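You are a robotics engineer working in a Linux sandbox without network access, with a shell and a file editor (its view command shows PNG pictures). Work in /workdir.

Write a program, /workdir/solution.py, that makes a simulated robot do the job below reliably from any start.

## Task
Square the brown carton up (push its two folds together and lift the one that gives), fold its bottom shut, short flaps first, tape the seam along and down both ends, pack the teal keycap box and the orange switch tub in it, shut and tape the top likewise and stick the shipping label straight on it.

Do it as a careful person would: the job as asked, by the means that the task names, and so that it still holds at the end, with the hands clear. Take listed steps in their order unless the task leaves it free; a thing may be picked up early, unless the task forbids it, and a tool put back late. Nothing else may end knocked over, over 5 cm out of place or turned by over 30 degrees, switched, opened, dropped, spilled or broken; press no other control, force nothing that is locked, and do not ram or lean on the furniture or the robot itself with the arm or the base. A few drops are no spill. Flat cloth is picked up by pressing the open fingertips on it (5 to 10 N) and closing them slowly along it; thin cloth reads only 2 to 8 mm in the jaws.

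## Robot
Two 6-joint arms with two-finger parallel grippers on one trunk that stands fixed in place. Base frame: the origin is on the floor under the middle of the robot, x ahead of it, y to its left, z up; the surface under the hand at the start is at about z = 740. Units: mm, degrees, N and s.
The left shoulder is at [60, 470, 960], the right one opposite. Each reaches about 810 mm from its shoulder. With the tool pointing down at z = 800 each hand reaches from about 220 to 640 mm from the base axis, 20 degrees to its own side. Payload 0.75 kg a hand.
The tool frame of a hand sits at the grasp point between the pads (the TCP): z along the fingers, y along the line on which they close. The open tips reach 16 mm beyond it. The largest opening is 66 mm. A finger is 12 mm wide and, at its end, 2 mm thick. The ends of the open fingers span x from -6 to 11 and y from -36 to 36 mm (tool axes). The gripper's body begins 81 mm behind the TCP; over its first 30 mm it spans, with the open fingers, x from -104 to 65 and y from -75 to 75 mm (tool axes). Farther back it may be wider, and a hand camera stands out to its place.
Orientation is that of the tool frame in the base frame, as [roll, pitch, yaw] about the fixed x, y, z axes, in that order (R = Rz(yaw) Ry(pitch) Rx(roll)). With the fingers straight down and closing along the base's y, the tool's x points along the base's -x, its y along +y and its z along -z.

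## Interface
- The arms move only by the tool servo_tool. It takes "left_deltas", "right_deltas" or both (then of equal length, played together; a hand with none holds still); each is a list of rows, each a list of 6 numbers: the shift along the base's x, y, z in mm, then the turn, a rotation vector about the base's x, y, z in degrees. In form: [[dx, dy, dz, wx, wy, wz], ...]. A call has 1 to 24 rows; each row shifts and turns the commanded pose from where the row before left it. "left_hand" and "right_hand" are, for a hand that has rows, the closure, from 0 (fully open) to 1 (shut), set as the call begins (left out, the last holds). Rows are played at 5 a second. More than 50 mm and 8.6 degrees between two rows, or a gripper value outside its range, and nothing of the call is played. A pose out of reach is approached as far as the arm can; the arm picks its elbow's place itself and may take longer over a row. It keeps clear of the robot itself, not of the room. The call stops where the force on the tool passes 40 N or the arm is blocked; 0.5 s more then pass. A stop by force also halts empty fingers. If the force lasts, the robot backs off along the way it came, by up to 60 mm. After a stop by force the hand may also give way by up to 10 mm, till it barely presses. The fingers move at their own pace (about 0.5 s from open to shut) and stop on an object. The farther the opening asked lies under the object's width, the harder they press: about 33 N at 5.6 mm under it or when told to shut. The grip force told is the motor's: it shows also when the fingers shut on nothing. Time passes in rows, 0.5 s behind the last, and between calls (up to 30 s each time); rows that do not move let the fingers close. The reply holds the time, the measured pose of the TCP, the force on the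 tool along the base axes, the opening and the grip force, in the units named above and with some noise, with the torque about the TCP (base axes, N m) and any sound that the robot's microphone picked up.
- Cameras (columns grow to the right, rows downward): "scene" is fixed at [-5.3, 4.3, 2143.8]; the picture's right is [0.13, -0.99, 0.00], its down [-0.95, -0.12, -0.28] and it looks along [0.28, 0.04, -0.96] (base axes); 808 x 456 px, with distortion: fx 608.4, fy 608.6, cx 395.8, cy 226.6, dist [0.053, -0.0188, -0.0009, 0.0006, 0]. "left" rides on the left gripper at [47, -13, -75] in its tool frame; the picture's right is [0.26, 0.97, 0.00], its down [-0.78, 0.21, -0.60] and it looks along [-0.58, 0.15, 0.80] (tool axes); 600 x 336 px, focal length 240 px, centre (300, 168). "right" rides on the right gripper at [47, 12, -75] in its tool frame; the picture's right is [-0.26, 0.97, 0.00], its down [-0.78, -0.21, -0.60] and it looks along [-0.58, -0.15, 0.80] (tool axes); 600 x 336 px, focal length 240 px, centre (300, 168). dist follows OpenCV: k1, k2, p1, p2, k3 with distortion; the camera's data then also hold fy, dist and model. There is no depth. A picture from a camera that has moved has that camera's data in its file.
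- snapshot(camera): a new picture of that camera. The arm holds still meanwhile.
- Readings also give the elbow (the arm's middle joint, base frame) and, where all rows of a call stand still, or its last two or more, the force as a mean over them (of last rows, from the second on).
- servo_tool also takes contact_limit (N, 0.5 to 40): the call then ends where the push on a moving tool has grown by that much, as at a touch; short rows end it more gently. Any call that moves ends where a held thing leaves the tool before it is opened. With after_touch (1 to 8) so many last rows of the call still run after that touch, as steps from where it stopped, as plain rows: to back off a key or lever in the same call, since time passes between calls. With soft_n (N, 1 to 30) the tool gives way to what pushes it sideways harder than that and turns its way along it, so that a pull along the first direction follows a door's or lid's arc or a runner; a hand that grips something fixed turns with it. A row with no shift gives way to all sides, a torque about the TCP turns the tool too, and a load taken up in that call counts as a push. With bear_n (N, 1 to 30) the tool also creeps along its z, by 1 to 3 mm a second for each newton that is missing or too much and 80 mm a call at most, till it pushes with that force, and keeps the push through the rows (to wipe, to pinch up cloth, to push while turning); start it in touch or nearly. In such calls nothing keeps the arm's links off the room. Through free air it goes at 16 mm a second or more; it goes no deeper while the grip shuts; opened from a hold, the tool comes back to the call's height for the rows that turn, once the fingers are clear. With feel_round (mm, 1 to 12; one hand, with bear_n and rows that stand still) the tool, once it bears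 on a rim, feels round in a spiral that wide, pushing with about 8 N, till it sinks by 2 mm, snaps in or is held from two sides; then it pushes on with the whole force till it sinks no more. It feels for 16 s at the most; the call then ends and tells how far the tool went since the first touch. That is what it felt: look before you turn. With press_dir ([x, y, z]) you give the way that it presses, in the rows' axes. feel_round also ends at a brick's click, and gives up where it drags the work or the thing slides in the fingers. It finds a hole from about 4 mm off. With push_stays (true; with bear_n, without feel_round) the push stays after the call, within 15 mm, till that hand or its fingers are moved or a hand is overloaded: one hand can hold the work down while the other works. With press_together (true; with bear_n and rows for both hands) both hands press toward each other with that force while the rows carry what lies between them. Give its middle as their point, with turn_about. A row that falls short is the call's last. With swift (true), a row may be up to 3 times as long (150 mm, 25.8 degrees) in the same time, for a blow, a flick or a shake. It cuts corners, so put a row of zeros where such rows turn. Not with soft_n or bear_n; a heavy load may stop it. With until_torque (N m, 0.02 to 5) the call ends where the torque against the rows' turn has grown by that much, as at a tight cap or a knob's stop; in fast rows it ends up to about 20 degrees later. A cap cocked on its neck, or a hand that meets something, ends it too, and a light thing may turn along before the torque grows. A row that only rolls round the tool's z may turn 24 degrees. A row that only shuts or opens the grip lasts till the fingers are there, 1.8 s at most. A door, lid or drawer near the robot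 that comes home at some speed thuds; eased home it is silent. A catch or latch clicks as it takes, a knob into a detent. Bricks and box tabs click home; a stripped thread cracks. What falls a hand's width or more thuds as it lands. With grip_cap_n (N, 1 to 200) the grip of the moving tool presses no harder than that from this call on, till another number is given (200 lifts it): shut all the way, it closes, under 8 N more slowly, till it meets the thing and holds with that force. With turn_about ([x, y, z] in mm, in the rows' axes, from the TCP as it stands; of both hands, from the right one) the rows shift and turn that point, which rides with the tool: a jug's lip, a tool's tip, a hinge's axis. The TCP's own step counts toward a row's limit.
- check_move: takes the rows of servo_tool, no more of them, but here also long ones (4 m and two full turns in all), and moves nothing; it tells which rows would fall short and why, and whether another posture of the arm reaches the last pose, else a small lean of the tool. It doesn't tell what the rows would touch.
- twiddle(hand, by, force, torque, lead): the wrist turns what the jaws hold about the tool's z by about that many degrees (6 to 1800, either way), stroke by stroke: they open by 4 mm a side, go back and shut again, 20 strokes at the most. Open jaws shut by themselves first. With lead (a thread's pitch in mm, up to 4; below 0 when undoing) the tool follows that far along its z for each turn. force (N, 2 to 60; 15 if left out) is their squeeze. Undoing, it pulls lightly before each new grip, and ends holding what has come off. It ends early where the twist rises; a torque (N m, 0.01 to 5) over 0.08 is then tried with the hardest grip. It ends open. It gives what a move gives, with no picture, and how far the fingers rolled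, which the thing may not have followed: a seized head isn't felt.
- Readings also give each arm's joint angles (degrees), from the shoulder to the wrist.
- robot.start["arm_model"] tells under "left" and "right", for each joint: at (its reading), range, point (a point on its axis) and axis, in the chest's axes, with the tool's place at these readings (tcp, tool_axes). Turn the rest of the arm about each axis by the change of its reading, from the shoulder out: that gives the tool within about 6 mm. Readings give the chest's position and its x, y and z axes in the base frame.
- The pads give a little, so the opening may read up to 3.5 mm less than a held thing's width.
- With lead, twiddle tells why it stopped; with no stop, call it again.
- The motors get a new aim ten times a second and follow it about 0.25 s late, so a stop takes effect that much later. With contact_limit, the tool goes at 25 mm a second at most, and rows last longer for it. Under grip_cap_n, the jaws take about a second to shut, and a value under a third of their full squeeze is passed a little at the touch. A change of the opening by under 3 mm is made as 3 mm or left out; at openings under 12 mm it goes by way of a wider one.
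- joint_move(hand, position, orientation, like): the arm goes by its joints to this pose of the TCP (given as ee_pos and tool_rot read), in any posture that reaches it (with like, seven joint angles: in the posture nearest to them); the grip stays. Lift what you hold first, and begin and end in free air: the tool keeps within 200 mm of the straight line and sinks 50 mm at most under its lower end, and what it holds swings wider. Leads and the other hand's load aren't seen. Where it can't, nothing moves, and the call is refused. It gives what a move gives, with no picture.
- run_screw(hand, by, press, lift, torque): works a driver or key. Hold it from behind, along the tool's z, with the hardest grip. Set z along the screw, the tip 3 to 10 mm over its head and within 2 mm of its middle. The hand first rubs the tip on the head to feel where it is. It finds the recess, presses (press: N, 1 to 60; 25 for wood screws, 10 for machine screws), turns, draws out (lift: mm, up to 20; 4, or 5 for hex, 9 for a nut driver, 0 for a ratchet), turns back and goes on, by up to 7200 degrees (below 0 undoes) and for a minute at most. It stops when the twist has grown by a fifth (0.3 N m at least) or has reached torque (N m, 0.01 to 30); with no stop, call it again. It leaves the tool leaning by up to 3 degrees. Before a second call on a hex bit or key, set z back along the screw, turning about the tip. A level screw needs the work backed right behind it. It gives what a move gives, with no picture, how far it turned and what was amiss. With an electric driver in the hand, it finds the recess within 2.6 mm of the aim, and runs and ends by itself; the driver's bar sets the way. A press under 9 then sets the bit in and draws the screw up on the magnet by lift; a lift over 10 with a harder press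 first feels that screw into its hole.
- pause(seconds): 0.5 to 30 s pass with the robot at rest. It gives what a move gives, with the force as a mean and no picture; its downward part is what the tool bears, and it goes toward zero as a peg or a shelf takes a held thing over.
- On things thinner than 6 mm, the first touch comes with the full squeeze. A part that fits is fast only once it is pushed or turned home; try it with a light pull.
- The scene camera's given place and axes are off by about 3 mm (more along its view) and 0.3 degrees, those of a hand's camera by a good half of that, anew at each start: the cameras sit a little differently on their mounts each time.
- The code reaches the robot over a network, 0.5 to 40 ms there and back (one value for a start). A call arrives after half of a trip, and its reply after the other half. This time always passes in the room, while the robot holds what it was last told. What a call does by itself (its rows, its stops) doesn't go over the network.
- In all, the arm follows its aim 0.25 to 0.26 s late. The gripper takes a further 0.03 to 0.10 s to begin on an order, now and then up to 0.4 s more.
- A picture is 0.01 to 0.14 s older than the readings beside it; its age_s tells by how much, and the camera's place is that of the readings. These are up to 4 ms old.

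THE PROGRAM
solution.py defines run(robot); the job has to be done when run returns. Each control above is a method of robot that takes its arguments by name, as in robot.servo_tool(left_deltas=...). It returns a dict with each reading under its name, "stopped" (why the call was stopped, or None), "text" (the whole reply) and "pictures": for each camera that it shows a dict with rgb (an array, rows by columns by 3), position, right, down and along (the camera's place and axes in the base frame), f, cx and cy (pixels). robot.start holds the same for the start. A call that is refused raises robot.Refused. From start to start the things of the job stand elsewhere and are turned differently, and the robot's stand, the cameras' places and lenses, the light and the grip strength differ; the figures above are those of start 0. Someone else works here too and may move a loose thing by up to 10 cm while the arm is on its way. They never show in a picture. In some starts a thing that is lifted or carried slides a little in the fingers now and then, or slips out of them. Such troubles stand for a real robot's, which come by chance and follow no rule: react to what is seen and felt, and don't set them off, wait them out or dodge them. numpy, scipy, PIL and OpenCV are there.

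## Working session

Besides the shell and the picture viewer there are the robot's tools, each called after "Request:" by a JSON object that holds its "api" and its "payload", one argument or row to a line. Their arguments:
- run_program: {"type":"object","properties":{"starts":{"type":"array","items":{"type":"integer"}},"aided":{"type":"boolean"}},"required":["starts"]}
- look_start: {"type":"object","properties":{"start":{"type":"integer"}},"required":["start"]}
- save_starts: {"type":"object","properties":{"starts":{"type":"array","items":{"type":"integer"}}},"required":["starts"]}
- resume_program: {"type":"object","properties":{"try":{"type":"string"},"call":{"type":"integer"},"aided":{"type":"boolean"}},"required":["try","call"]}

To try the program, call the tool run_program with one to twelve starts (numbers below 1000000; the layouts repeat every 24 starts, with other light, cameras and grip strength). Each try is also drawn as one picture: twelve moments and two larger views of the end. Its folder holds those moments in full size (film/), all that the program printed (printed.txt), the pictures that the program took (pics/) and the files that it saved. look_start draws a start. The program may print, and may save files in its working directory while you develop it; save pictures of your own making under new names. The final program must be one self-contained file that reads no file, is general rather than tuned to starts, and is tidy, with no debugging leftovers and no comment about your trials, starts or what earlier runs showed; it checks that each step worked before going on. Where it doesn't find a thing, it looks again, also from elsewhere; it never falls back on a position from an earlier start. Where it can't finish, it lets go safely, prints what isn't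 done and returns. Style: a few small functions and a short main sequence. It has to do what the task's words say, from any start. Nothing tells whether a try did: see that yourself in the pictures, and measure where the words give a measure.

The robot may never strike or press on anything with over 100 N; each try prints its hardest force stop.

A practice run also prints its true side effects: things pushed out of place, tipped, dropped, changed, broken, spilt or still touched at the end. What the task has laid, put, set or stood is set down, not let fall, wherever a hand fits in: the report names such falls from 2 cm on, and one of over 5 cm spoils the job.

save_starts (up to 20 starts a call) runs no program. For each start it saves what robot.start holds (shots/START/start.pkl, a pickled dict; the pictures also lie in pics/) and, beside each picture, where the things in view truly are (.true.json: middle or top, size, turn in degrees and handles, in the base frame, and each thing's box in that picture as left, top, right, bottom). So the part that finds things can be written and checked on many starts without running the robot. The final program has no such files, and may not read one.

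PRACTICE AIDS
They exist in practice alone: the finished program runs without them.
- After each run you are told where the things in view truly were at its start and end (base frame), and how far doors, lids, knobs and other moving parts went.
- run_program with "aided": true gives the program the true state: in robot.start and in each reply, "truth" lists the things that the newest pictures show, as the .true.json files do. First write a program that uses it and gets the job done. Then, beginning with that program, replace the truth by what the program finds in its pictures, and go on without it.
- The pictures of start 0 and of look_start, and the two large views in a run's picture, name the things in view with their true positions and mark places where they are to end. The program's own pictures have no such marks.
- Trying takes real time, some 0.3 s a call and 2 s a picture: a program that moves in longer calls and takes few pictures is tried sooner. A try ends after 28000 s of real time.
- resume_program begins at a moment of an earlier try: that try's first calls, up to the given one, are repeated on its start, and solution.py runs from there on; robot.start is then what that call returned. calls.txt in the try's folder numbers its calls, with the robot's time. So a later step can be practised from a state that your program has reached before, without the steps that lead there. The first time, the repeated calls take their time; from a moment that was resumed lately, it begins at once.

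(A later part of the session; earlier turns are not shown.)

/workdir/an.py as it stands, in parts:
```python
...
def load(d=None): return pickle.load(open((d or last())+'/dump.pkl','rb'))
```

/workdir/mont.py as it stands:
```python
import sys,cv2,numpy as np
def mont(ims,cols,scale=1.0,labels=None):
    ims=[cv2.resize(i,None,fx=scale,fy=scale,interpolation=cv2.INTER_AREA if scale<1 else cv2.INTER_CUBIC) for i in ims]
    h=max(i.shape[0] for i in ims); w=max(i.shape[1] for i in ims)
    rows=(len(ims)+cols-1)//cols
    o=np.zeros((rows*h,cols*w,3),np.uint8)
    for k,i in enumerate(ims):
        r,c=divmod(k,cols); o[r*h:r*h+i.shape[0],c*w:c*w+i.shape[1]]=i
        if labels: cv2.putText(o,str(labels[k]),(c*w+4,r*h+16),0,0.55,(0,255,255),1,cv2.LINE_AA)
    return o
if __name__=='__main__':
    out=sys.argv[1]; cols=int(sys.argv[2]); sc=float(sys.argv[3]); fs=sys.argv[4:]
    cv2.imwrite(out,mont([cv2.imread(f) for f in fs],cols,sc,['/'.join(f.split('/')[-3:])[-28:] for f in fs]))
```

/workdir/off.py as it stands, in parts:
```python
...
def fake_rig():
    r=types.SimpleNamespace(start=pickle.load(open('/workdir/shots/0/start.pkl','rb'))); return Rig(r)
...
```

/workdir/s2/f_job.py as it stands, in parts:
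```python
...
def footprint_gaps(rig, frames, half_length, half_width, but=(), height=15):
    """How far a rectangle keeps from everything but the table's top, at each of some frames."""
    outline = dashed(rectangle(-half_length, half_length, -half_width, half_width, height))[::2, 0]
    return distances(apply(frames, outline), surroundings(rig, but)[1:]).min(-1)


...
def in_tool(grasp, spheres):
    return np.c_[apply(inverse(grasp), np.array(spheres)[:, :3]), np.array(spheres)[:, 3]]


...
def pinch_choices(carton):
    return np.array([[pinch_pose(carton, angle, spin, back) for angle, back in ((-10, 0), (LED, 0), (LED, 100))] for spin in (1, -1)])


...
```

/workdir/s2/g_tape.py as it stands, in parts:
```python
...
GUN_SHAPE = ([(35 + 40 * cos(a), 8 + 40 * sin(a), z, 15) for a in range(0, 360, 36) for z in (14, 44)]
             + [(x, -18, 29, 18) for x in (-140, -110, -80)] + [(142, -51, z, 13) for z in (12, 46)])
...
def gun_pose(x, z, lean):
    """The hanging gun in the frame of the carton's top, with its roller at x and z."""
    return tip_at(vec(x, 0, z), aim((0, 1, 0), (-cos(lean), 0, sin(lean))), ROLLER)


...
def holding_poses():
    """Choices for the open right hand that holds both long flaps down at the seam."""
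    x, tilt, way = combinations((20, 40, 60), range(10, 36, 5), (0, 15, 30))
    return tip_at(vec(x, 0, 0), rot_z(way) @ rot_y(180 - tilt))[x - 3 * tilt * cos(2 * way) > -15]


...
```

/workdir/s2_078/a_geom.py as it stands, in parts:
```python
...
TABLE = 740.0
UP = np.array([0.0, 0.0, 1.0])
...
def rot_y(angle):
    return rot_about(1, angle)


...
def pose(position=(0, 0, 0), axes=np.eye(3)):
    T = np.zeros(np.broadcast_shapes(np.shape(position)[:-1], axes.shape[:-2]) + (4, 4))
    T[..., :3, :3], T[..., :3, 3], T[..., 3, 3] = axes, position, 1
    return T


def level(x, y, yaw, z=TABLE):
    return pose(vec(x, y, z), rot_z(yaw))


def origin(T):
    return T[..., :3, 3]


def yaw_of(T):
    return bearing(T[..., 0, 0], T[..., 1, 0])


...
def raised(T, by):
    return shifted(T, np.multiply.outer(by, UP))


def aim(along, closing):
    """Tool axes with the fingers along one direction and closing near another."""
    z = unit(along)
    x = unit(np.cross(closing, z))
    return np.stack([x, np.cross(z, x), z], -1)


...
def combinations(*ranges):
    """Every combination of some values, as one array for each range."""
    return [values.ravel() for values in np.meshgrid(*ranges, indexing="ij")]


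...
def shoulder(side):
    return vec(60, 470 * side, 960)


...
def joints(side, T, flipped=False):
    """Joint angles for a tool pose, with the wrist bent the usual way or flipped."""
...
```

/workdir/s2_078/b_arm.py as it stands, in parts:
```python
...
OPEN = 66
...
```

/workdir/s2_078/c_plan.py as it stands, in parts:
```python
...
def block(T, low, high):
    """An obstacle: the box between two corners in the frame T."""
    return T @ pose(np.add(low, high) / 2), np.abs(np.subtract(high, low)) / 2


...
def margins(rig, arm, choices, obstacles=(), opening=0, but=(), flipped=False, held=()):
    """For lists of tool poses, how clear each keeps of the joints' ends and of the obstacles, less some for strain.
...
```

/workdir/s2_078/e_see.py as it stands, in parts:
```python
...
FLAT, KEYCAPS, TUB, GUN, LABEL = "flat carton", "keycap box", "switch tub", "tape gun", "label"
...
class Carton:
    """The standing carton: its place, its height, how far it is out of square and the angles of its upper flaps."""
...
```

```bash
cd /workdir; cat > g_.py <<'EOF'
from off import *
np.set_printoptions(precision=0)
def site_note(*a): pass
rig=fake_rig()
for s in (3,4,6,0,17):
  rig.__dict__.update(pickle.load(open('lay/%d.pkl'%s,'rb')))
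  rig.furniture=rig.furniture[:4]+[block(pose(shoulder(arm.side)), (-55, -55, -130), (55, 55, 45)) for arm in rig.arms]
  for n in (FLAT,KEYCAPS,TUB,GUN): rig.places.pop(n)
  print(s,'edge',rig.edge,'gun',[round(v) for v in (*origin(pickle.load(open('lay/%d.pkl'%s,'rb'))['places'][GUN])[:2],yaw_of(pickle.load(open('lay/%d.pkl'%s,'rb'))['places'][GUN]))],[ (origin(T).round(),h.round()) for T,h in rig.furniture[1:2]])
  sites=level(*combinations(np.arange(max(rig.edge + 100, 320), 440, 12), range(-40, 150, 15), range(15, 56, 4)))
  rn=[]
  for top in (98,170):
    carton = Carton(np.eye(4), top)
    rn+=[margins(rig,rig.right,sites[:,None,None]@raised(pinch_choices(carton), -TABLE)).max(1), margins(rig,rig.right,sites[:,None,None]@np.stack([raised(holding_poses(), top + up) for up in (0, 60)], 1),opening=OPEN).max(1)]
  cr=np.minimum(footprint_gaps(rig, sites, 109, 79), origin(sites)[:, 0] - rig.edge - 65)-5
  for t in (30,36,42):
    G=pose((-42,-17,26),rot_y(-t)@aim(-UP,(0,-1,0)))
    S=np.array([gun_pose(*at) for at in ((-128, -42, -8), (-85, 12, -22), (-60,12,5), (40, 12, 10), (128, 0, 55), (128, -42, 56), (145, -42, 35))])
    ln=[margins(rig,rig.left,sites[:,None,None]@(raised(S,top)[None]@G),opening=22,held=in_tool(G,GUN_SHAPE)).max(1) for top in (98,170)]
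    al=np.min(ln+rn+[cr],0); i=al.argmax(); j=np.min(ln+[cr],0).argmax()
    print('  t',t,origin(sites[i])[:2],round(yaw_of(sites[i])),[round(a[i]) for a in ln+rn+[cr]],'n>0',(al>0).sum(),'| left only',origin(sites[j])[:2],round(yaw_of(sites[j])),[round(a[j]) for a in ln+rn], 'q5',joints(1,sites[i]@raised(S,98)@G)[:,4])
EOF
python3 g_.py
```

```text
3 edge 250.0 gun [453, 525, 14] [(array([-62.,   0., 418.]), array([238., 900., 418.]))]
  t 30 [350. -40.] 31 [-11, 17, -4, 20, -12, 20, 30] n>0 0 | left only [434. -40.] 35 [-3, 17, -999, 20, -999, 20] q5 [29. 39. 14. 15. 60. 60. 46.]
  t 36 [374.   5.] 27 [5, 12, 13, 20, 5, 20, 48] n>0 25 | left only [398. -40.] 35 [17, 18, -999, 20, -999, 20] q5 [23. 35. 19. 29. 76. 75. 61.]
  t 42 [374.  95.] 31 [6, 18, 6, 20, 9, 20, 54] n>0 39 | left only [398. -10.] 35 [18, 18, -6, 20, -999, 20] q5 [26. 40. 25. 36. 85. 83. 68.]
4 edge 306.0 gun [512, 537, 10] [(array([-62.,   0., 418.]), array([238., 900., 418.]))]
  t 30 [406. -40.] 15 [-999, -999, 15, 20, 16, 20, 30] n>0 0 | left only [430. -40.] 39 [-2, 17, -999, 20, -999, 20] q5 [ 4. 14. 22. 39. 80. 80. 73.]
  t 36 [406.  80.] 31 [1, 18, -4, 20, -2, 20, 30] n>0 0 | left only [430. -40.] 39 [17, 18, -999, 20, -999, 20] q5 [19. 32. 17. 32. 80. 79. 65.]
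  t 42 [406. -40.] 15 [-999, -999, 15, 20, 16, 20, 30] n>0 0 | left only [418. -25.] 39 [18, 18, -999, 20, -999, 20] q5 [20. 29. 38. 53. 92. 91. 84.]
6 edge 198.0 gun [413, 615, 11] [(array([-62.,   0., 418.]), array([238., 900., 418.]))]
  t 30 [344. -40.] 31 [-10, 17, -2, 20, -9, 20, 36] n>0 0 | left only [380. -40.] 35 [-9, 17, 2, 20, -999, 20] q5 [29. 40. 14. 14. 59. 60. 46.]
  t 36 [368.   5.] 27 [3, 18, 15, 20, 7, 20, 22] n>0 39 | left only [368. -40.] 43 [9, 17, -999, 20, -999, 20] q5 [23. 35. 18. 29. 75. 74. 60.]
  t 42 [368.  80.] 31 [6, 18, 7, 20, 7, 20, 20] n>0 92 | left only [392. 140.] 39 [17, 18, -999, -999, -7, -999] q5 [28. 42. 25. 35. 83. 81. 66.]
0 edge 198.0 gun [439, 505, 18] [(array([-62.,   0., 418.]), array([238., 900., 418.]))]
  t 30 [344. -40.] 31 [-10, 17, -2, 20, -9, 20, 33] n>0 0 | left only [392. -40.] 35 [-5, 17, -9, 20, -999, 20] q5 [29. 40. 14. 14. 59. 60. 46.]
  t 36 [332. -40.] 23 [1, 8, 5, 20, 16, 20, 26] n>0 20 | left only [380. -40.] 39 [14, 18, -999, 20, -999, 20] q5 [25. 37. 20. 28. 74. 73. 59.]
  t 42 [332. -40.] 27 [2, 18, 7, 20, 12, 20, 25] n>0 52 | left only [380. -10.] 43 [17, 18, -999, 20, -999, 20] q5 [35. 48. 30. 34. 76. 74. 60.]
17 edge 250.0 gun [531, 642, 1] [(array([-62.,   0., 418.]), array([238., 900., 418.]))]
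  t 30 [350. -40.] 31 [-11, 17, -4, 20, -12, 20, 30] n>0 0 | left only [434. -40.] 39 [-1, 17, -999, 20, -999, 20] q5 [29. 39. 14. 15. 60. 60. 46.]
  t 36 [374.   5.] 27 [5, 12, 13, 20, 5, 20, 54] n>0 25 | left only [434. -40.] 39 [17, 18, -999, 20, -999, 20] q5 [23. 35. 19. 29. 76. 75. 61.]
  t 42 [374.  95.] 31 [6, 18, 6, 20, 9, 20, 49] n>0 39 | left only [422. -25.] 39 [18, 18, -999, 20, -999, 20] q5 [26. 40. 25. 36. 85. 83. 68.]
```

```bash
cd /workdir; cat > g_.py <<'EOF'
from off import *
np.set_printoptions(precision=0)
G=pose((-42,-17,26),rot_y(-36)@aim(-UP,(0,-1,0))); FG=pose((-35,-17,24),aim(-UP,(0,1,0)))
for f in sorted(glob.glob('lay/*.pkl')):
  d=pickle.load(open(f,'rb')); P=d['places'][GUN]; x,y=origin(P)[:2]; print(f,'edge',d['edge'],'gun',round(x),round(y),round(yaw_of(P)),'flat q',joints(1,P@FG)[3:], 'clutter y>350:', (d['clutter'][(d['clutter'][:,1]>350)&(np.hypot(d['clutter'][:,0]-x,d['clutter'][:,1]-y)>190)][:,:2].tolist() or [[0,0]])[::200][:4])
for yaw in (50,65,80):
  for x,y in ((400,480),(470,480),(430,560)):
    P=level(x,y,yaw); W=P@pose((150,0,0),rot_y(np.linspace(0,65,5)))@pose((-150,0,0))@G
    q=joints(1,np.r_[[raised(W[0],125)],W,[raised(W[-1],150)]]); print(yaw,x,y,'q4',q[:,3],'q5',q[:,4],'q6',q[:,5])
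EOF
python3 g_.py; python3 - <<'EOF'
import cv2,numpy as np,glob
o=[cv2.imread(glob.glob('/workdir/shots/%d/pics/*scene.png'%s)[0])[:, :430] for s in (0,4,6,17)]
cv2.imwrite('/workdir/v/a.png',np.hstack(o))
EOF
```

```text
lay/0.pkl edge 198.0 gun 439 505 18 flat q [-0. 35. 16.] clutter y>350: [[150.0, 356.0], [694.0, 428.0], [158.0, 580.0], [702.0, 660.0]]
lay/1.pkl edge 194.0 gun 412 510 6 flat q [-0. 32.  3.] clutter y>350: [[150.0, 356.0], [190.0, 412.0], [742.0, 468.0], [742.0, 524.0]]
lay/13.pkl edge 194.0 gun 425 511 11 flat q [-0. 33.  8.] clutter y>350: [[150.0, 356.0], [182.0, 436.0], [158.0, 556.0], [590.0, 660.0]]
lay/17.pkl edge 250.0 gun 531 642 1 flat q [ -0.  50. -19.] clutter y>350: [[150.0, 356.0], [790.0, 420.0], [222.0, 500.0], [782.0, 572.0]]
lay/2.pkl edge 294.0 gun 482 481 10 flat q [-0. 40. 12.] clutter y>350: [[150.0, 356.0], [238.0, 428.0], [214.0, 516.0], [238.0, 596.0]]
lay/21.pkl edge 198.0 gun 441 481 39 flat q [-0. 37. 42.] clutter y>350: [[150.0, 356.0], [694.0, 428.0], [198.0, 604.0], [310.0, 660.0]]
lay/3.pkl edge 250.0 gun 453 525 14 flat q [-0. 37. 10.] clutter y>350: [[150.0, 356.0], [214.0, 436.0], [150.0, 564.0], [630.0, 652.0]]
lay/4.pkl edge 306.0 gun 512 537 10 flat q [-0. 44.  4.] clutter y>350: [[150.0, 356.0], [198.0, 412.0], [158.0, 492.0], [270.0, 564.0]]
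lay/5.pkl edge 198.0 gun 435 602 14 flat q [-0. 37. -3.] clutter y>350: [[150.0, 356.0], [670.0, 428.0], [710.0, 500.0], [150.0, 580.0]]
lay/6.pkl edge 198.0 gun 413 615 11 flat q [ -0.  34. -10.] clutter y>350: [[150.0, 356.0], [158.0, 420.0], [726.0, 484.0], [678.0, 564.0]]
lay/8.pkl edge 250.0 gun 538 531 30 flat q [-0. 49. 26.] clutter y>350: [[150.0, 356.0], [166.0, 436.0], [214.0, 532.0], [694.0, 644.0]]
50 400 480 q4 [-49. -76. -33.  -4.   9.  16.  19.] q5 [ 49.  36.  34.  51.  74.  98. 125.] q6 [ -69.  -34.  -89. -126. -142. -148. -139.]
50 470 480 q4 [-48. -69. -29.  -3.   9.  17.  25.] q5 [ 48.  37.  38.  57.  81. 111. 139.] q6 [ -77.  -49.  -97. -127. -140. -142. -129.]
50 430 560 q4 [-53. -90. -30.  -3.   7.  13.  20.] q5 [ 39.  30.  30.  53.  80. 110. 142.] q6 [ -81.  -37. -106. -139. -150. -152. -140.]
65 400 480 q4 [-44. -59. -31.  -4.  11.  19.  22.] q5 [ 58.  44.  41.  52.  71.  92. 117.] q6 [ -62.  -39.  -77. -111. -131. -140. -130.]
65 470 480 q4 [-43. -54. -27.  -4.  11.  21.  30.] q5 [ 60.  46.  46.  58.  77. 101. 135.] q6 [ -69.  -51.  -84. -112. -128. -134. -116.]
65 430 560 q4 [-48. -68. -30.  -4.   9.  17.  24.] q5 [ 50.  38.  38.  54.  77. 103. 136.] q6 [ -72.  -44.  -91. -124. -139. -143. -129.]
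80 400 480 q4 [-38. -46. -27.  -4.  13.  23.  24.] q5 [ 67.  52.  47.  53.  67.  85. 109.] q6 [ -55.  -39.  -66.  -97. -120. -132. -122.]
80 470 480 q4 [-38. -44. -25.  -4.  12.  24.  27.] q5 [ 70.  57.  53.  59.  73.  91. 116.] q6 [ -62.  -49.  -73.  -98. -116. -126. -114.]
80 430 560 q4 [-42. -54. -28.  -4.  11.  21.  24.] q5 [ 61.  47.  45.  55.  73.  95. 121.] q6 [ -65.  -46.  -79. -109. -127. -135. -124.]
```

View /workdir/v/a.png

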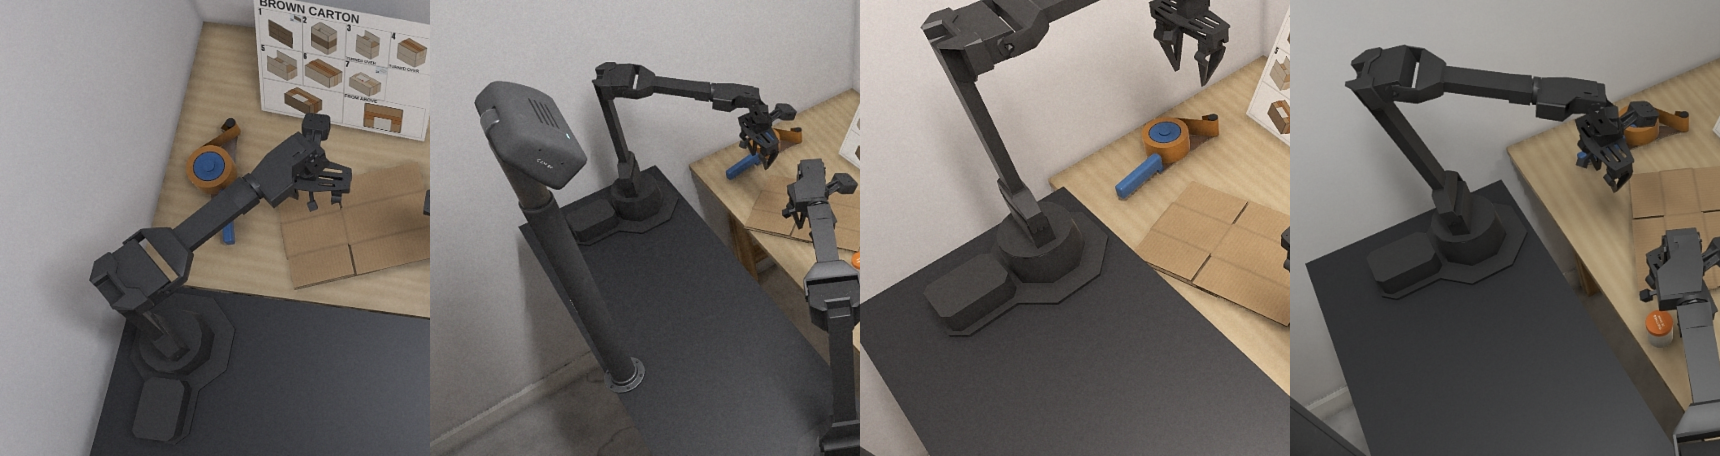

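```bash
cd /workdir; wc s2/*; cat s2/g_tape.py
```

```text
   177    689   4950 s2/a_geom.py
   176    954   8428 s2/b_arm.py
   148    986   7310 s2/c_plan.py
   183   1140   8815 s2/d_cam.py
   328   2365  17745 s2/e_see.py
   646   3887  31321 s2/f_job.py
   434   2740  21266 s2/g_tape.py
    24     52    609 s2/h_main.py
   138   1418  10986 s2/z_dev.py
  2254  14231 111430 total


# ---------------------------------------------------------------- taping

ROLLER = vec(142, -51, 30)
GUN_GRASP = pose((-35, -17, 24), aim(-UP, (0, -1, 0)))
GUN_SHAPE = ([(35 + 40 * cos(a), 8 + 40 * sin(a), z, 15) for a in range(0, 360, 36) for z in (14, 44)]
             + [(x, -18, 29, 18) for x in (-140, -110, -80)] + [(142, -51, z, 13) for z in (12, 46)])
GUN_SIDE = dashed(vec((-37.5, -37.5, 70.5, 148.5, 142, 101, -37.5), (-32.5, 24.5, 24.5, -46.5, -57, -45.5, -32.5), -1),
                  vec((-45, -153, -153, -45), (-29, -29, -8, -8), 12), circle(35, 8, 5, 54)[2:12], circle(35, 8, 4, 37)[2:8])
RISEN, UNFLIPPED, FLIPPED = vec(25, -18, (88, 108, 108), 0, (35, 17, -17), -10)  # postures with the gun hanging high up

# Along the seam: where the roller is (x, z), how the gun leans, and the push (x, z). Tape only sticks where the roller presses.
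UP_THE_NEAR_END = [(-118, -20, -15, 4, 2), (-117, 0, -20, 3.5, 3)]
ONTO_THE_TOP = [(-113, 11, -22, 2, 2), (-101, 13, -22, 1, 0), (-93, 6, -21, 0, -7)]
ALONG_THE_TOP = [(-75, 9, 0, 0, -12), (-25, 10, 9, 1, -17), (40, 10, 10, 1, -17), (85, 10, 11, 1, -17)]
DOWN_THE_FAR_END = [(100, 10, 22, 1, -13), (115, 8, 42, 1, -6), (125, -4, 57, 0, 0), (124, -20, 60, 0, 0),
                    (119, -20, 60, -4.5, 0), (119, -50, 58, -4.5, 0)]
CUTTING = [(119, -50, lean, -3, 0) for lean in (42, 36, 30)]


def gun_pose(x, z, lean):
    """The hanging gun in the frame of the carton's top, with its roller at x and z."""
    return tip_at(vec(x, 0, z), aim((0, 1, 0), (-cos(lean), 0, sin(lean))), ROLLER)


STROKE = np.array([gun_pose(*at) for at in ((-128, -42, -8), (-85, 12, -22), (40, 12, 0), (130, 0, 55), (130, -50, 60), (150, -50, 35))])


def holding_poses():
    """Choices for the open right hand that holds both long flaps down at the seam."""
    x, tilt, way = combinations((20, 40, 60), range(10, 36, 5), (0, 15, 30))
    return tip_at(vec(x, 0, 0), rot_z(way) @ rot_y(180 - tilt))[x - 3 * tilt * cos(2 * way) > -15]


def taping_scores(rig, sites):
    needs = []
    for top in (UPRIGHT, UPSIDE_DOWN):
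        carton = Carton(np.eye(4), top)
        needs += [(rig.left, raised(STROKE, top)[None] @ GUN_GRASP, {"flipped": True, "held": in_tool(GUN_GRASP, GUN_SHAPE), "opening": 22}),
                  (rig.right, raised(pinch_choices(carton), -TABLE), {}),
                  (rig.right, np.stack([raised(holding_poses(), top + up) for up in (0, 60)], 1), {"opening": OPEN})]
    cramped = np.maximum(25 - np.minimum(footprint_gaps(rig, sites, 109, 79), origin(sites)[:, 0] - rig.edge - 65), 0)
    return site_scores(rig, sites, needs, cramped + remoteness(sites, 395, 10, 29, 4))


def rising_way(rig, place, grasp=GUN_GRASP):
    """Poses in which the left hand swings the gun round and upright.

    Carried level, the gun would turn in the fingers, so its nose stays on the table until it nearly hangs."""
    lying, shares = place @ GUN_GRASP, np.linspace(0, 1, 10)
    way, tilt = -np.sign(joints(1, lying)[5]), 65 * shares
    x, y, yaw = np.linspace((*origin(lying)[:2], yaw_of(place)), (rig.edge / 2 + 300, 415 - 25 * way, 125 * way - 8), 10).T
    handles = pose(vec(x, y, TABLE + 183 * sin(tilt) + 24 * cos(tilt) - tilt / 16), rot_z(yaw) @ rot_y(tilt))
    poses = handles @ pose(-origin(GUN_GRASP)) @ stepped(GUN_GRASP, difference(GUN_GRASP, grasp) * shares[:, None])
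    return [*poses, shifted(poses[-1], (-40, 0, 230)), forward(1, RISEN)]


def hold_gun(arm, grasp):
    arm.hold(in_tool(grasp, GUN_SHAPE), 4.0, apply(inverse(grasp), (20, 0, 28)), apply(inverse(grasp), ROLLER))


def grasp_gun(rig):
    arm = rig.left

    def plan(place):
        twists = np.arange(-14, 15, 2)
        choices = place @ pose(origin(GUN_GRASP), rot_z(twists) @ GUN_GRASP[:3, :3])
        return [choices[(np.abs(twists) + 99 * (room(arm.joints(choices)) < 4)).argmin()]]

    grasp, = approach(rig, arm, GUN, plan)
    rig.move({arm: raised(grasp, 45)}, grips={arm: 50})
    rig.settle(arm)
    rig.move({arm: grasp}, step=10)
    rig.grip({arm: 0})
    check_grip(arm, GUN, 22)
    hold_gun(arm, GUN_GRASP)
    del rig.places[GUN]
    return grasp @ inverse(GUN_GRASP)


def raise_gun(rig, place):
    arm = rig.left
    rig.follow({arm: rising_way(rig, place)[1:]}, step=20, turn=5, batch=12)
    check_grip(arm, GUN, 22)
    rig.move({arm: forward(arm.side, UNFLIPPED)}, by_joints=True)
    rig.jump(arm, FLIPPED)


def put_gun_back(rig, place, grasp):
    arm, way = rig.left, rising_way(rig, place, grasp)
    try:
        if arm.posture[4] < 0:
            travel(rig, {arm: forward(arm.side, FLIPPED)})
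            rig.jump(arm, UNFLIPPED)
            rig.move({arm: way[-1]}, by_joints=True)
        if len(arm.held):
            rig.follow({arm: way[norm(origin(np.array(way)) - origin(arm.pose)).argmin()::-1]}, step=15, turn=4, batch=12)
    finally:
        arm.hold()
        rig.places[GUN] = place
    rig.grip({arm: 50})
    rig.move({arm: raised(arm.target, 100)})


def fit_gun(hand_pose, views):
    """The hand's pose on the gun, which may have slid and turned in the fingers, and how well that fits the views."""
    def grasps(p):
        return pose(origin(GUN_GRASP) + p[..., 3:], rot_y(-p[..., 0]) @ rot_x(p[..., 1]) @ rot_z(p[..., 2]) @ GUN_GRASP[:3, :3])

    def model(p):
        return placed(hand_pose @ inverse(grasps(p)), GUN_SIDE), None

    fits = [fit(views, model, (turn, 0, 0, 0, 0, 0), (12, 5, 4, 12, 8, 12), ((0, 3, 4, 5), range(6))) for turn in (-10, 5, 20, 35)]
    best, quality = max(fits, key=lambda found: found[1])
    return grasps(best), quality


def measure_gun(rig):
    """Where the hand is on the hanging gun, as the other hand's camera shows it."""
    arm, frame = rig.left, rig.carton.frame
    travel(rig, {arm: frame @ gun_pose(-165, 70, -6) @ GUN_GRASP})
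    gun, views = arm.pose @ inverse(GUN_GRASP), []
    for way in (122, 55):
        views += views_from(rig, {rig.right: vantage(rig, rig.right, apply(gun, (40, 0, 29)), 270, (55, 65, 75),
                                                     yaw_of(frame) + way + vec(-6, 0, 6))})[1:]
    grasp, quality = fit_gun(arm.pose, views)
    gun_note(rig, grasp, quality)  # DEV
    if quality < 0.2:
        raise Failed("the tape gun does not show in the hand")
    hold_gun(arm, grasp)
    return grasp


def hold_flaps(rig):
    """Press both long flaps shut with the open right hand."""
    arm, carton = rig.right, rig.carton
    gun = block(carton.frame @ gun_pose(-90, 12, -22), (-153, -60, 0), (150, 60, 58))
    choices = carton.frame @ holding_poses()
    T = best_poses(rig, arm, np.stack([choices, raised(choices, 70)], 1), [carton.blocks(range(4)) + [gun]], OPEN)[0]
    travel(rig, {arm: raised(T, 75)}, OPEN)
    rig.move({arm: raised(T, 55)})
    rig.settle(arm)
    rig.move({arm: (raised(T, 20), -12 * UP)}, step=6)
    rig.move({arm: (T, -24 * UP)}, step=6, grips={arm: 56})
    seam = dashed([(0, 0, 0), (107, 0, 0)], length=3)
    found, quality = fit([View(rig, arm)], lambda p: (placed(carton.frame @ level(*p.T, 0), seam), None), (0, 0, 0), (0, 6, 3))
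    log('seam', found, round(quality, 2), 'height', round(origin(arm.pose)[2] - origin(T)[2]))  # DEV
    if abs(origin(arm.pose)[2] - origin(T)[2]) > 12 or quality < 0.25 or abs(found[1] + 50 * sin(found[2])) > 8:
        raise Failed("the long flaps do not press shut")
    carton.flaps[:] = 90
    return T


def press(rig, arm, points, obstacles, force, tilts=(10, 20, 30, 40)):
    """Press on some points in turn with the shut fingertips, and stay on the last."""
    axes = best_axes(rig, arm, lambda axes: [tip_at(point + up * UP, axes) for up in (0, 40) for point in points[::3]],
                     [obstacles] * 2 * len(points[::3]), tilts)
    travel(rig, {arm: tip_at(points[0] + 40 * UP, axes)}, 0)
    for point in points:
        rig.follow({arm: [raised(arm.target, 15)] * (point is not points[0]) + [tip_at(point + 12 * UP, axes)]})
        rig.move({arm: (tip_at(point, axes), -force * UP)}, step=6)


def run_tape(rig, grasp):
    """Lay tape up the near end, along the seam and down the far end, and cut it."""
    (left, right), carton = rig.arms, rig.carton

    def lead(stations, step=6, swerve=0):
        frame = carton.frame @ pose((-121, 0, 0), rot_z(swerve)) @ pose((121, 0, 0))
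        for x, z, lean, forward_push, upward_push in stations:
            rig.move({left: pushing(frame, gun_pose(x, z, lean) @ grasp, forward_push, 0, upward_push)}, step=step)
            tape_note(rig, grasp, (x, z, lean))  # DEV
        return apply(inverse(carton.frame) @ left.pose @ inverse(grasp), ROLLER)

    held = hold_flaps(rig)
    if lead([(-140, 20, -8, 0, 0), (-130, -42, -8, 0, 0)], step=15)[2] > -24:
        raise Failed("the tape gun does not get down beside the carton")
    rig.settle(left)
    rig.heard = ""
    for push, swerve in ((2.5, 0), (4, 0), (2, 4), (4, 4), (2, -4), (4, -4)):
        lead([(-118, -42, -10, push, 0)], swerve=swerve)
        if "rip" in rig.heard:
            break
    else:
        raise Failed("the tape does not catch on the carton")
    lead(UP_THE_NEAR_END, swerve=swerve)
    if lead(ONTO_THE_TOP)[2] < 3:
        raise Failed("the tape gun does not get onto the carton")
    rig.move({right: raised(held, 60)}, step=12)
    rig.move({right: shifted(held, 60 * UP - 170 * carton.frame[:3, 1])})
    for station in ALONG_THE_TOP:
        if abs(lead([station], step=10)[2] - 11) > 11:
            raise Failed("the tape gun runs off the seam")
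    press(rig, right, [apply(carton.frame, (-50, -45, 0))], carton.blocks(range(4)) + arm_blocks(left), 16, (20, 30, 40, 45))
    lead(DOWN_THE_FAR_END)
    rig.heard = ""
    lead(CUTTING)
    log('cut:', rig.heard)  # DEV
    lead([(150, -50, 35, 0, 0), (160, 90, 10, 0, 0)], step=10)
    rig.move({right: raised(right.pose, 60)})


def tape_contrast(views, carton):
    """For places up the near end, along the seam and down the far end: how much redder they are than the card beside them."""
    x, z = vec(-109, -109, *range(-90, 91, 20), 109, 109), vec(-27, -14, *[0] * 10, -14, -27)
    points = apply(carton.frame, vec(x[:, None], vec(-10, 10, -58, -48, 48, 58), z[:, None] - 1))
    normals, redder, seen = vec(np.sign(x) * (z < 0), 0, z == 0) @ carton.frame[:3, :3].T, 0, 0
    for view in views:
        facing = np.maximum((unit(origin(view.pose) - points[:, 0]) * normals).sum(1) - 0.25, 0) * view.sample(view.free, points).min(1)
        red, _, blue = np.moveaxis(np.log(view.sample(cv2.blur(view.rgb, (3, 3)), points) + 1.0), -1, 0)
        redder, seen = redder + facing * ((red - blue)[:, :2].min(1) - np.median((red - blue)[:, 2:], 1)), seen + facing
    log('tape', np.int32(100 * redder / (seen + 1e-9)), np.round(seen[[0, 1, 6, -2, -1]], 1))  # DEV
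    return redder[seen > 0] / seen[seen > 0]


def check_tape(rig):
    frame = rig.carton.frame
    views = views_from(rig, {arm: vantage(rig, arm, apply(frame, (80 * arm.side, 0, -20)), 350, (45, 55),
                                          yaw_of(frame) + 90 + 90 * arm.side + vec(25, 35, 45)) for arm in rig.arms})
    shut = Carton(frame, rig.carton.top, rig.carton.skew, [90] * 4).sought(views)
    if not shut or np.any(tape_contrast(views, shut) < 0.12):
        raise Failed("the tape does not cover the seam and both ends")
    rig.carton = shut


def tape_seam(rig):
    if rig.carton.flaps[[LEFT, RIGHT]].min() < 75:
        swivel(rig, tolerance=14)
    fold_long_flaps(rig)
    park(rig, rig.right)
    place, grasp, loose = grasp_gun(rig), GUN_GRASP, rig.carton.flaps.copy()
    try:
        raise_gun(rig, place)
        grasp = measure_gun(rig)
        run_tape(rig, grasp)
    except Failed:
        withdraw(rig)
        raise
    finally:
        rig.carton.flaps = loose
        park(rig, rig.right)
        put_gun_back(rig, place, grasp)
    check_tape(rig)


# ---------------------------------------------------------------- turning the carton over and packing it

def side_pose(side, gap, spin, tilt):
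    """An open hand against a long wall, in a frame in the middle of the carton."""
    return tip_at(vec(0, side * (75 + gap), 0), rot_y(spin) @ aim((0, -side, 0), (1, 0, 0)) @ rot_y(tilt))


def turning_way(start, end, turn):
    """Frames of the carton's middle as it is lifted, turned by an angle and set down, with the angles turned."""
    angles = np.r_[[0] * 4, np.linspace(0, turn, 9), turn, turn]
    lifts = np.r_[108, 138, 155, 170, [175] * 9, 74, 60] if turn else np.r_[130, [140] * 13, 128]
    shares = np.r_[0, np.linspace(0, 1, 4), [1] * 10]
    return raised(stepped(start, difference(start, end) * shares[:, None]), lifts) @ pose(axes=rot_y(-angles)), angles


def turning_choices(side, way, angles):
    spin, tilt = combinations(range(0, 360, 15), (-12, 12))
    stations = [(0, 40, 120), (0, 40, 0), *((i, 0, 0) for i in range(0, len(way), 2)), (-1, 40, 0), (-1, 40, 120)]
    return np.stack([raised(way[i], up) @ side_pose(side, gap, spin, tilt * cos(angles[i])) for i, gap, up in stations], 1), spin, tilt


def turning_site(rig):
    sites = level(*combinations(np.arange(max(rig.edge + 100, 320), 440, 20), range(-30, 160, 20), (-10, 0, 10)))
    needs = [(arm, turning_choices(arm.side, *turning_way(np.eye(4), np.eye(4), 180))[0], {"opening": OPEN}) for arm in rig.arms]
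    cramped = np.maximum(20 - footprint_gaps(rig, sites, 125, 79), 0)
    return sites[site_scores(rig, sites, needs, cramped + remoteness(sites, *origin(rig.carton.frame)[:2], 0, 4)).argmax()]


def take_between(rig, site, turn):
    """Take the upside-down carton between both hands by its long walls and set it down at a site, turned over or not."""
    way, angles = turning_way(raised(rig.carton.frame, -UPSIDE_DOWN), site, turn)
    holds = {}
    for arm in rig.arms:
        choices, spins, tilts = turning_choices(arm.side, way, angles)
        best = best_of(rig, arm, choices, (), OPEN)
        holds[arm] = spins[best], tilts[best]

    def both(i, gap=0, push=0, up=0):
        return {arm: (raised(way[i], up) @ side_pose(arm.side, gap, spin, tilt * cos(angles[i])), -arm.side * push * way[i][:3, 1])
                for arm, (spin, tilt) in holds.items()}

    travel(rig, poses_of(both(0, 40, up=120)), OPEN)
    rig.follow(together([both(0, 35), both(0, 8)]))
    rig.follow(together([both(0), both(0, push=11)]), step=5)
    rig.follow(together([both(i, push=11) for i in range(1, len(way) - 1)]), step=15, turn=6, batch=12)
    rig.follow(together([both(-1, push=11), both(-1, 6, up=2)]), step=5)
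    rig.follow(together([both(-1, 40, up=2), both(-1, 40, up=120)]), step=15)
    rig.carton = Carton(site, UPRIGHT) if turn else Carton(site, UPSIDE_DOWN, 0, rig.carton.flaps)
    observe(rig)


def turn_over(rig):
    if rig.carton.top == UPRIGHT:
        return
    site = turning_site(rig)
    way = turning_way(raised(rig.carton.frame, -UPSIDE_DOWN), site, 180)
    if min(margins(rig, arm, turning_choices(arm.side, *way)[0], (), OPEN).max() for arm in rig.arms) < 5:
        take_between(rig, site, 0)
    take_between(rig, site, 180)


def spread_long_flaps(rig):
    for _ in range(3):
        if rig.carton.flaps[[LEFT, RIGHT]].max() < -25:
            return
        push_flaps(rig, [Spreading(rig, rig.left, LEFT), Spreading(rig, rig.right, RIGHT)])
        observe(rig)
    raise Failed("the long flaps do not stay spread")


def pack(rig, name):
    floor = raised(rig.carton.frame, 10 - UPRIGHT)
    if name == KEYCAPS:
        y, goals = -24, [pose((x, 0, 3), rot_x(-8) @ rot_z(turn)) for x in (-20, 0, 20) for turn in (0, 180)]
    else:
        y, goals = 38, [pose((x, 0, 0), rot_z(turn)) for x in (-25, 0, 25) for turn in range(0, 360, 15)]
    carry(rig, rig.right, name, floor @ shifted(np.array(goals), (0, y, 0)), 120 * UP - y * floor[:3, 1], spare=10)
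    views = observe(rig)
    inside = apply(rig.carton.frame, grid((-95, -68), (95, 68), THINGS[name].patches[0][0, 2] + 5 - UPRIGHT, 4))
    log('inside', name, [16 * np.sum(votes(rig, views, [c], inside) > 0.3) for c in ('teal', 'orange')])  # DEV
    if np.sum(votes(rig, views, THINGS[name].colours[:1], inside) > 0.3) < 20:
        raise Failed(f"the {name} does not show in the carton")
    del rig.places[name]


# ---------------------------------------------------------------- the label

def label_pinches():
    """Choices for the right hand on the end of the label that hangs over the feeder, in the label's frame."""
    return np.array([tip_at(vec(-36, y, 0), rot_z(turn) @ rot_y(tilt) @ aim((1, 0, 0), (0, 0, spin)))
                     for y, turns in ((0, (-20, 0, 20)), (-22, (20, 35, 50))) for turn in turns
                     for tilt in (25, 30, 35) for spin in (1, -1)])


def laying_pose(pinch, angle, up=0, back=0):
    """The hand that holds the label by one end while the other end lies in its place."""
    return shifted(pinch, (86 - 86 * cos(angle) - back, 0, 86 * sin(angle) + up))


def label_choices(label, carton):
    """Ways to bring the label from its feeder onto the carton, as lists of poses of the right hand."""
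    return np.array([[label @ pinch, label @ pinch @ pose((0, 0, -45)), goal @ laying_pose(pinch, 6), label @ shifted(pinch, (-32, 0, 80)),
                      goal @ laying_pose(pinch, 44, 35), goal @ laying_pose(pinch, 6, 50, 60)]
                     for goal in (carton.frame, carton.frame @ pose(axes=rot_z(180))) for pinch in label_pinches()])


def clear_feeder(rig):
    """Draw the parcel to the left with a fingertip if it stands in the way of the hand that takes the label."""
    arm, label = rig.left, raised(rig.places[LABEL], 75)
    for _ in range(3):
        carton, shifts = rig.carton, vec(*combinations((0, -30), range(0, 211, 30)), 0)
        moved = [Carton(frame, UPRIGHT, 0, carton.flaps) for frame in shifted(carton.frame, shifts)]
        scores = [min(margins(rig, rig.right, label_choices(label, there), [there.blocks()] * 4, 14, [LABEL]).max(), 8,
                      footprint_gaps(rig, raised(there.frame, -UPRIGHT), 109, 79) - 5, origin(there.frame)[0] - rig.edge - 55)
                  for there in moved] - norm(shifts) / 40 - 3 * shifts.any(1)
        log('feeder', shifts[scores.argmax()], round(scores.max()), round(scores[0]))  # DEV
        if scores.argmax() == 0:
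            return
        shift = shifts[scores.argmax()]
        press(rig, arm, [apply(carton.frame, (0, 0, 0)) + 55 * unit(shift)], carton.blocks(range(4)), 9, (10, 20))
        rig.move({arm: (shifted(arm.target, shift), 3 * unit(shift) - 9 * UP)}, step=10)
        rig.follow({arm: [(arm.target, -9 * UP), raised(arm.target, 60)]})
        rig.carton = moved[scores.argmax()]
        observe(rig)


def take_label(rig):
    """Peel the label off its feeder. Returns the hand's pose on the label and the label's goal."""
    arm, carton = rig.right, rig.carton
    at = raised(rig.places[LABEL], 75)
    label = raised(locate(rig, LABEL, views_from(rig, {arm: vantage(rig, arm, origin(at), 230, (0, 15, 30))})), 75)
    pinch, before, laid, peeled, *_ = best_poses(rig, arm, label_choices(label, carton), [carton.blocks()] * 4, 14, [LABEL])
    travel(rig, {arm: raised(before, 40)}, 22)
    rig.move({arm: before})
    rig.settle(arm)
    rig.move({arm: pinch}, step=6)
    rig.settle(arm)
    rig.grip({arm: 0})
    rig.move({arm: peeled}, step=6, batch=4)
    pinch = inverse(label) @ pinch
    return pinch, laid @ inverse(laying_pose(pinch, 6))


def lay_label(rig, pinch, goal):
    """Lay the label down from its free end, pin it with the other hand, let go and press it on all over."""
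    left, right = rig.arms

    def laying(angle, up=0, back=0):
        return goal @ laying_pose(pinch, angle, up, back)

    right.hold(in_tool(pinch, [(x, 0, -x / 2 - 20, 35) for x in (0, 30)]))
    try:
        goal = hover_over_carton(rig, laying(44, 35)) @ goal
    finally:
        right.hold()
    walls = rig.carton.blocks(range(4))
    rig.move({right: laying(44, 12)})
    rig.settle(right)
    rig.follow({right: [laying(44), laying(30, back=1), laying(18, back=2), laying(6, back=3)]}, step=5, batch=4)
    press(rig, left, [apply(goal, (28, 0, 0))], walls + hand_blocks(laying(6)), 8)
    rig.grip({right: 12})
    rig.move({right: laying(6, 4, 40)}, step=5)
    rig.move({right: laying(6, 50, 60)})
    park(rig, right)
    rig.move({left: raised(left.target, 40)})
    spots = [(0, 0), (-38, 0), (-38, 26), (0, 26), (38, 26), (38, -26), (0, -26), (-38, -26)]
    press(rig, left, [apply(goal, (x, y, 0)) for x, y in spots], walls, 8)
    rig.move({left: raised(left.target, 60)})


def label_on_carton(rig):
    """The label's pose on the carton's top; None if it is not there."""
    views, at = observe(rig), origin(rig.carton.frame)
    found = find(rig, views, LABEL, at[:2] - 70, at[:2] + 70, at[2] - 77)
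    return None if found is None else inverse(rig.carton.frame) @ found


def stick_label(rig):
    found = label_on_carton(rig)
    if found is None:
        clear_feeder(rig)
        lay_label(rig, *take_label(rig))
        found = label_on_carton(rig)
    if found is None:
        raise Failed("the label is not on the carton")
    log('label', origin(found).round(), round(wrap(yaw_of(found), 180), 1))  # DEV
    if abs(wrap(yaw_of(found), 180)) > 6:
        print("Not done as asked: the label sits askew.")
```

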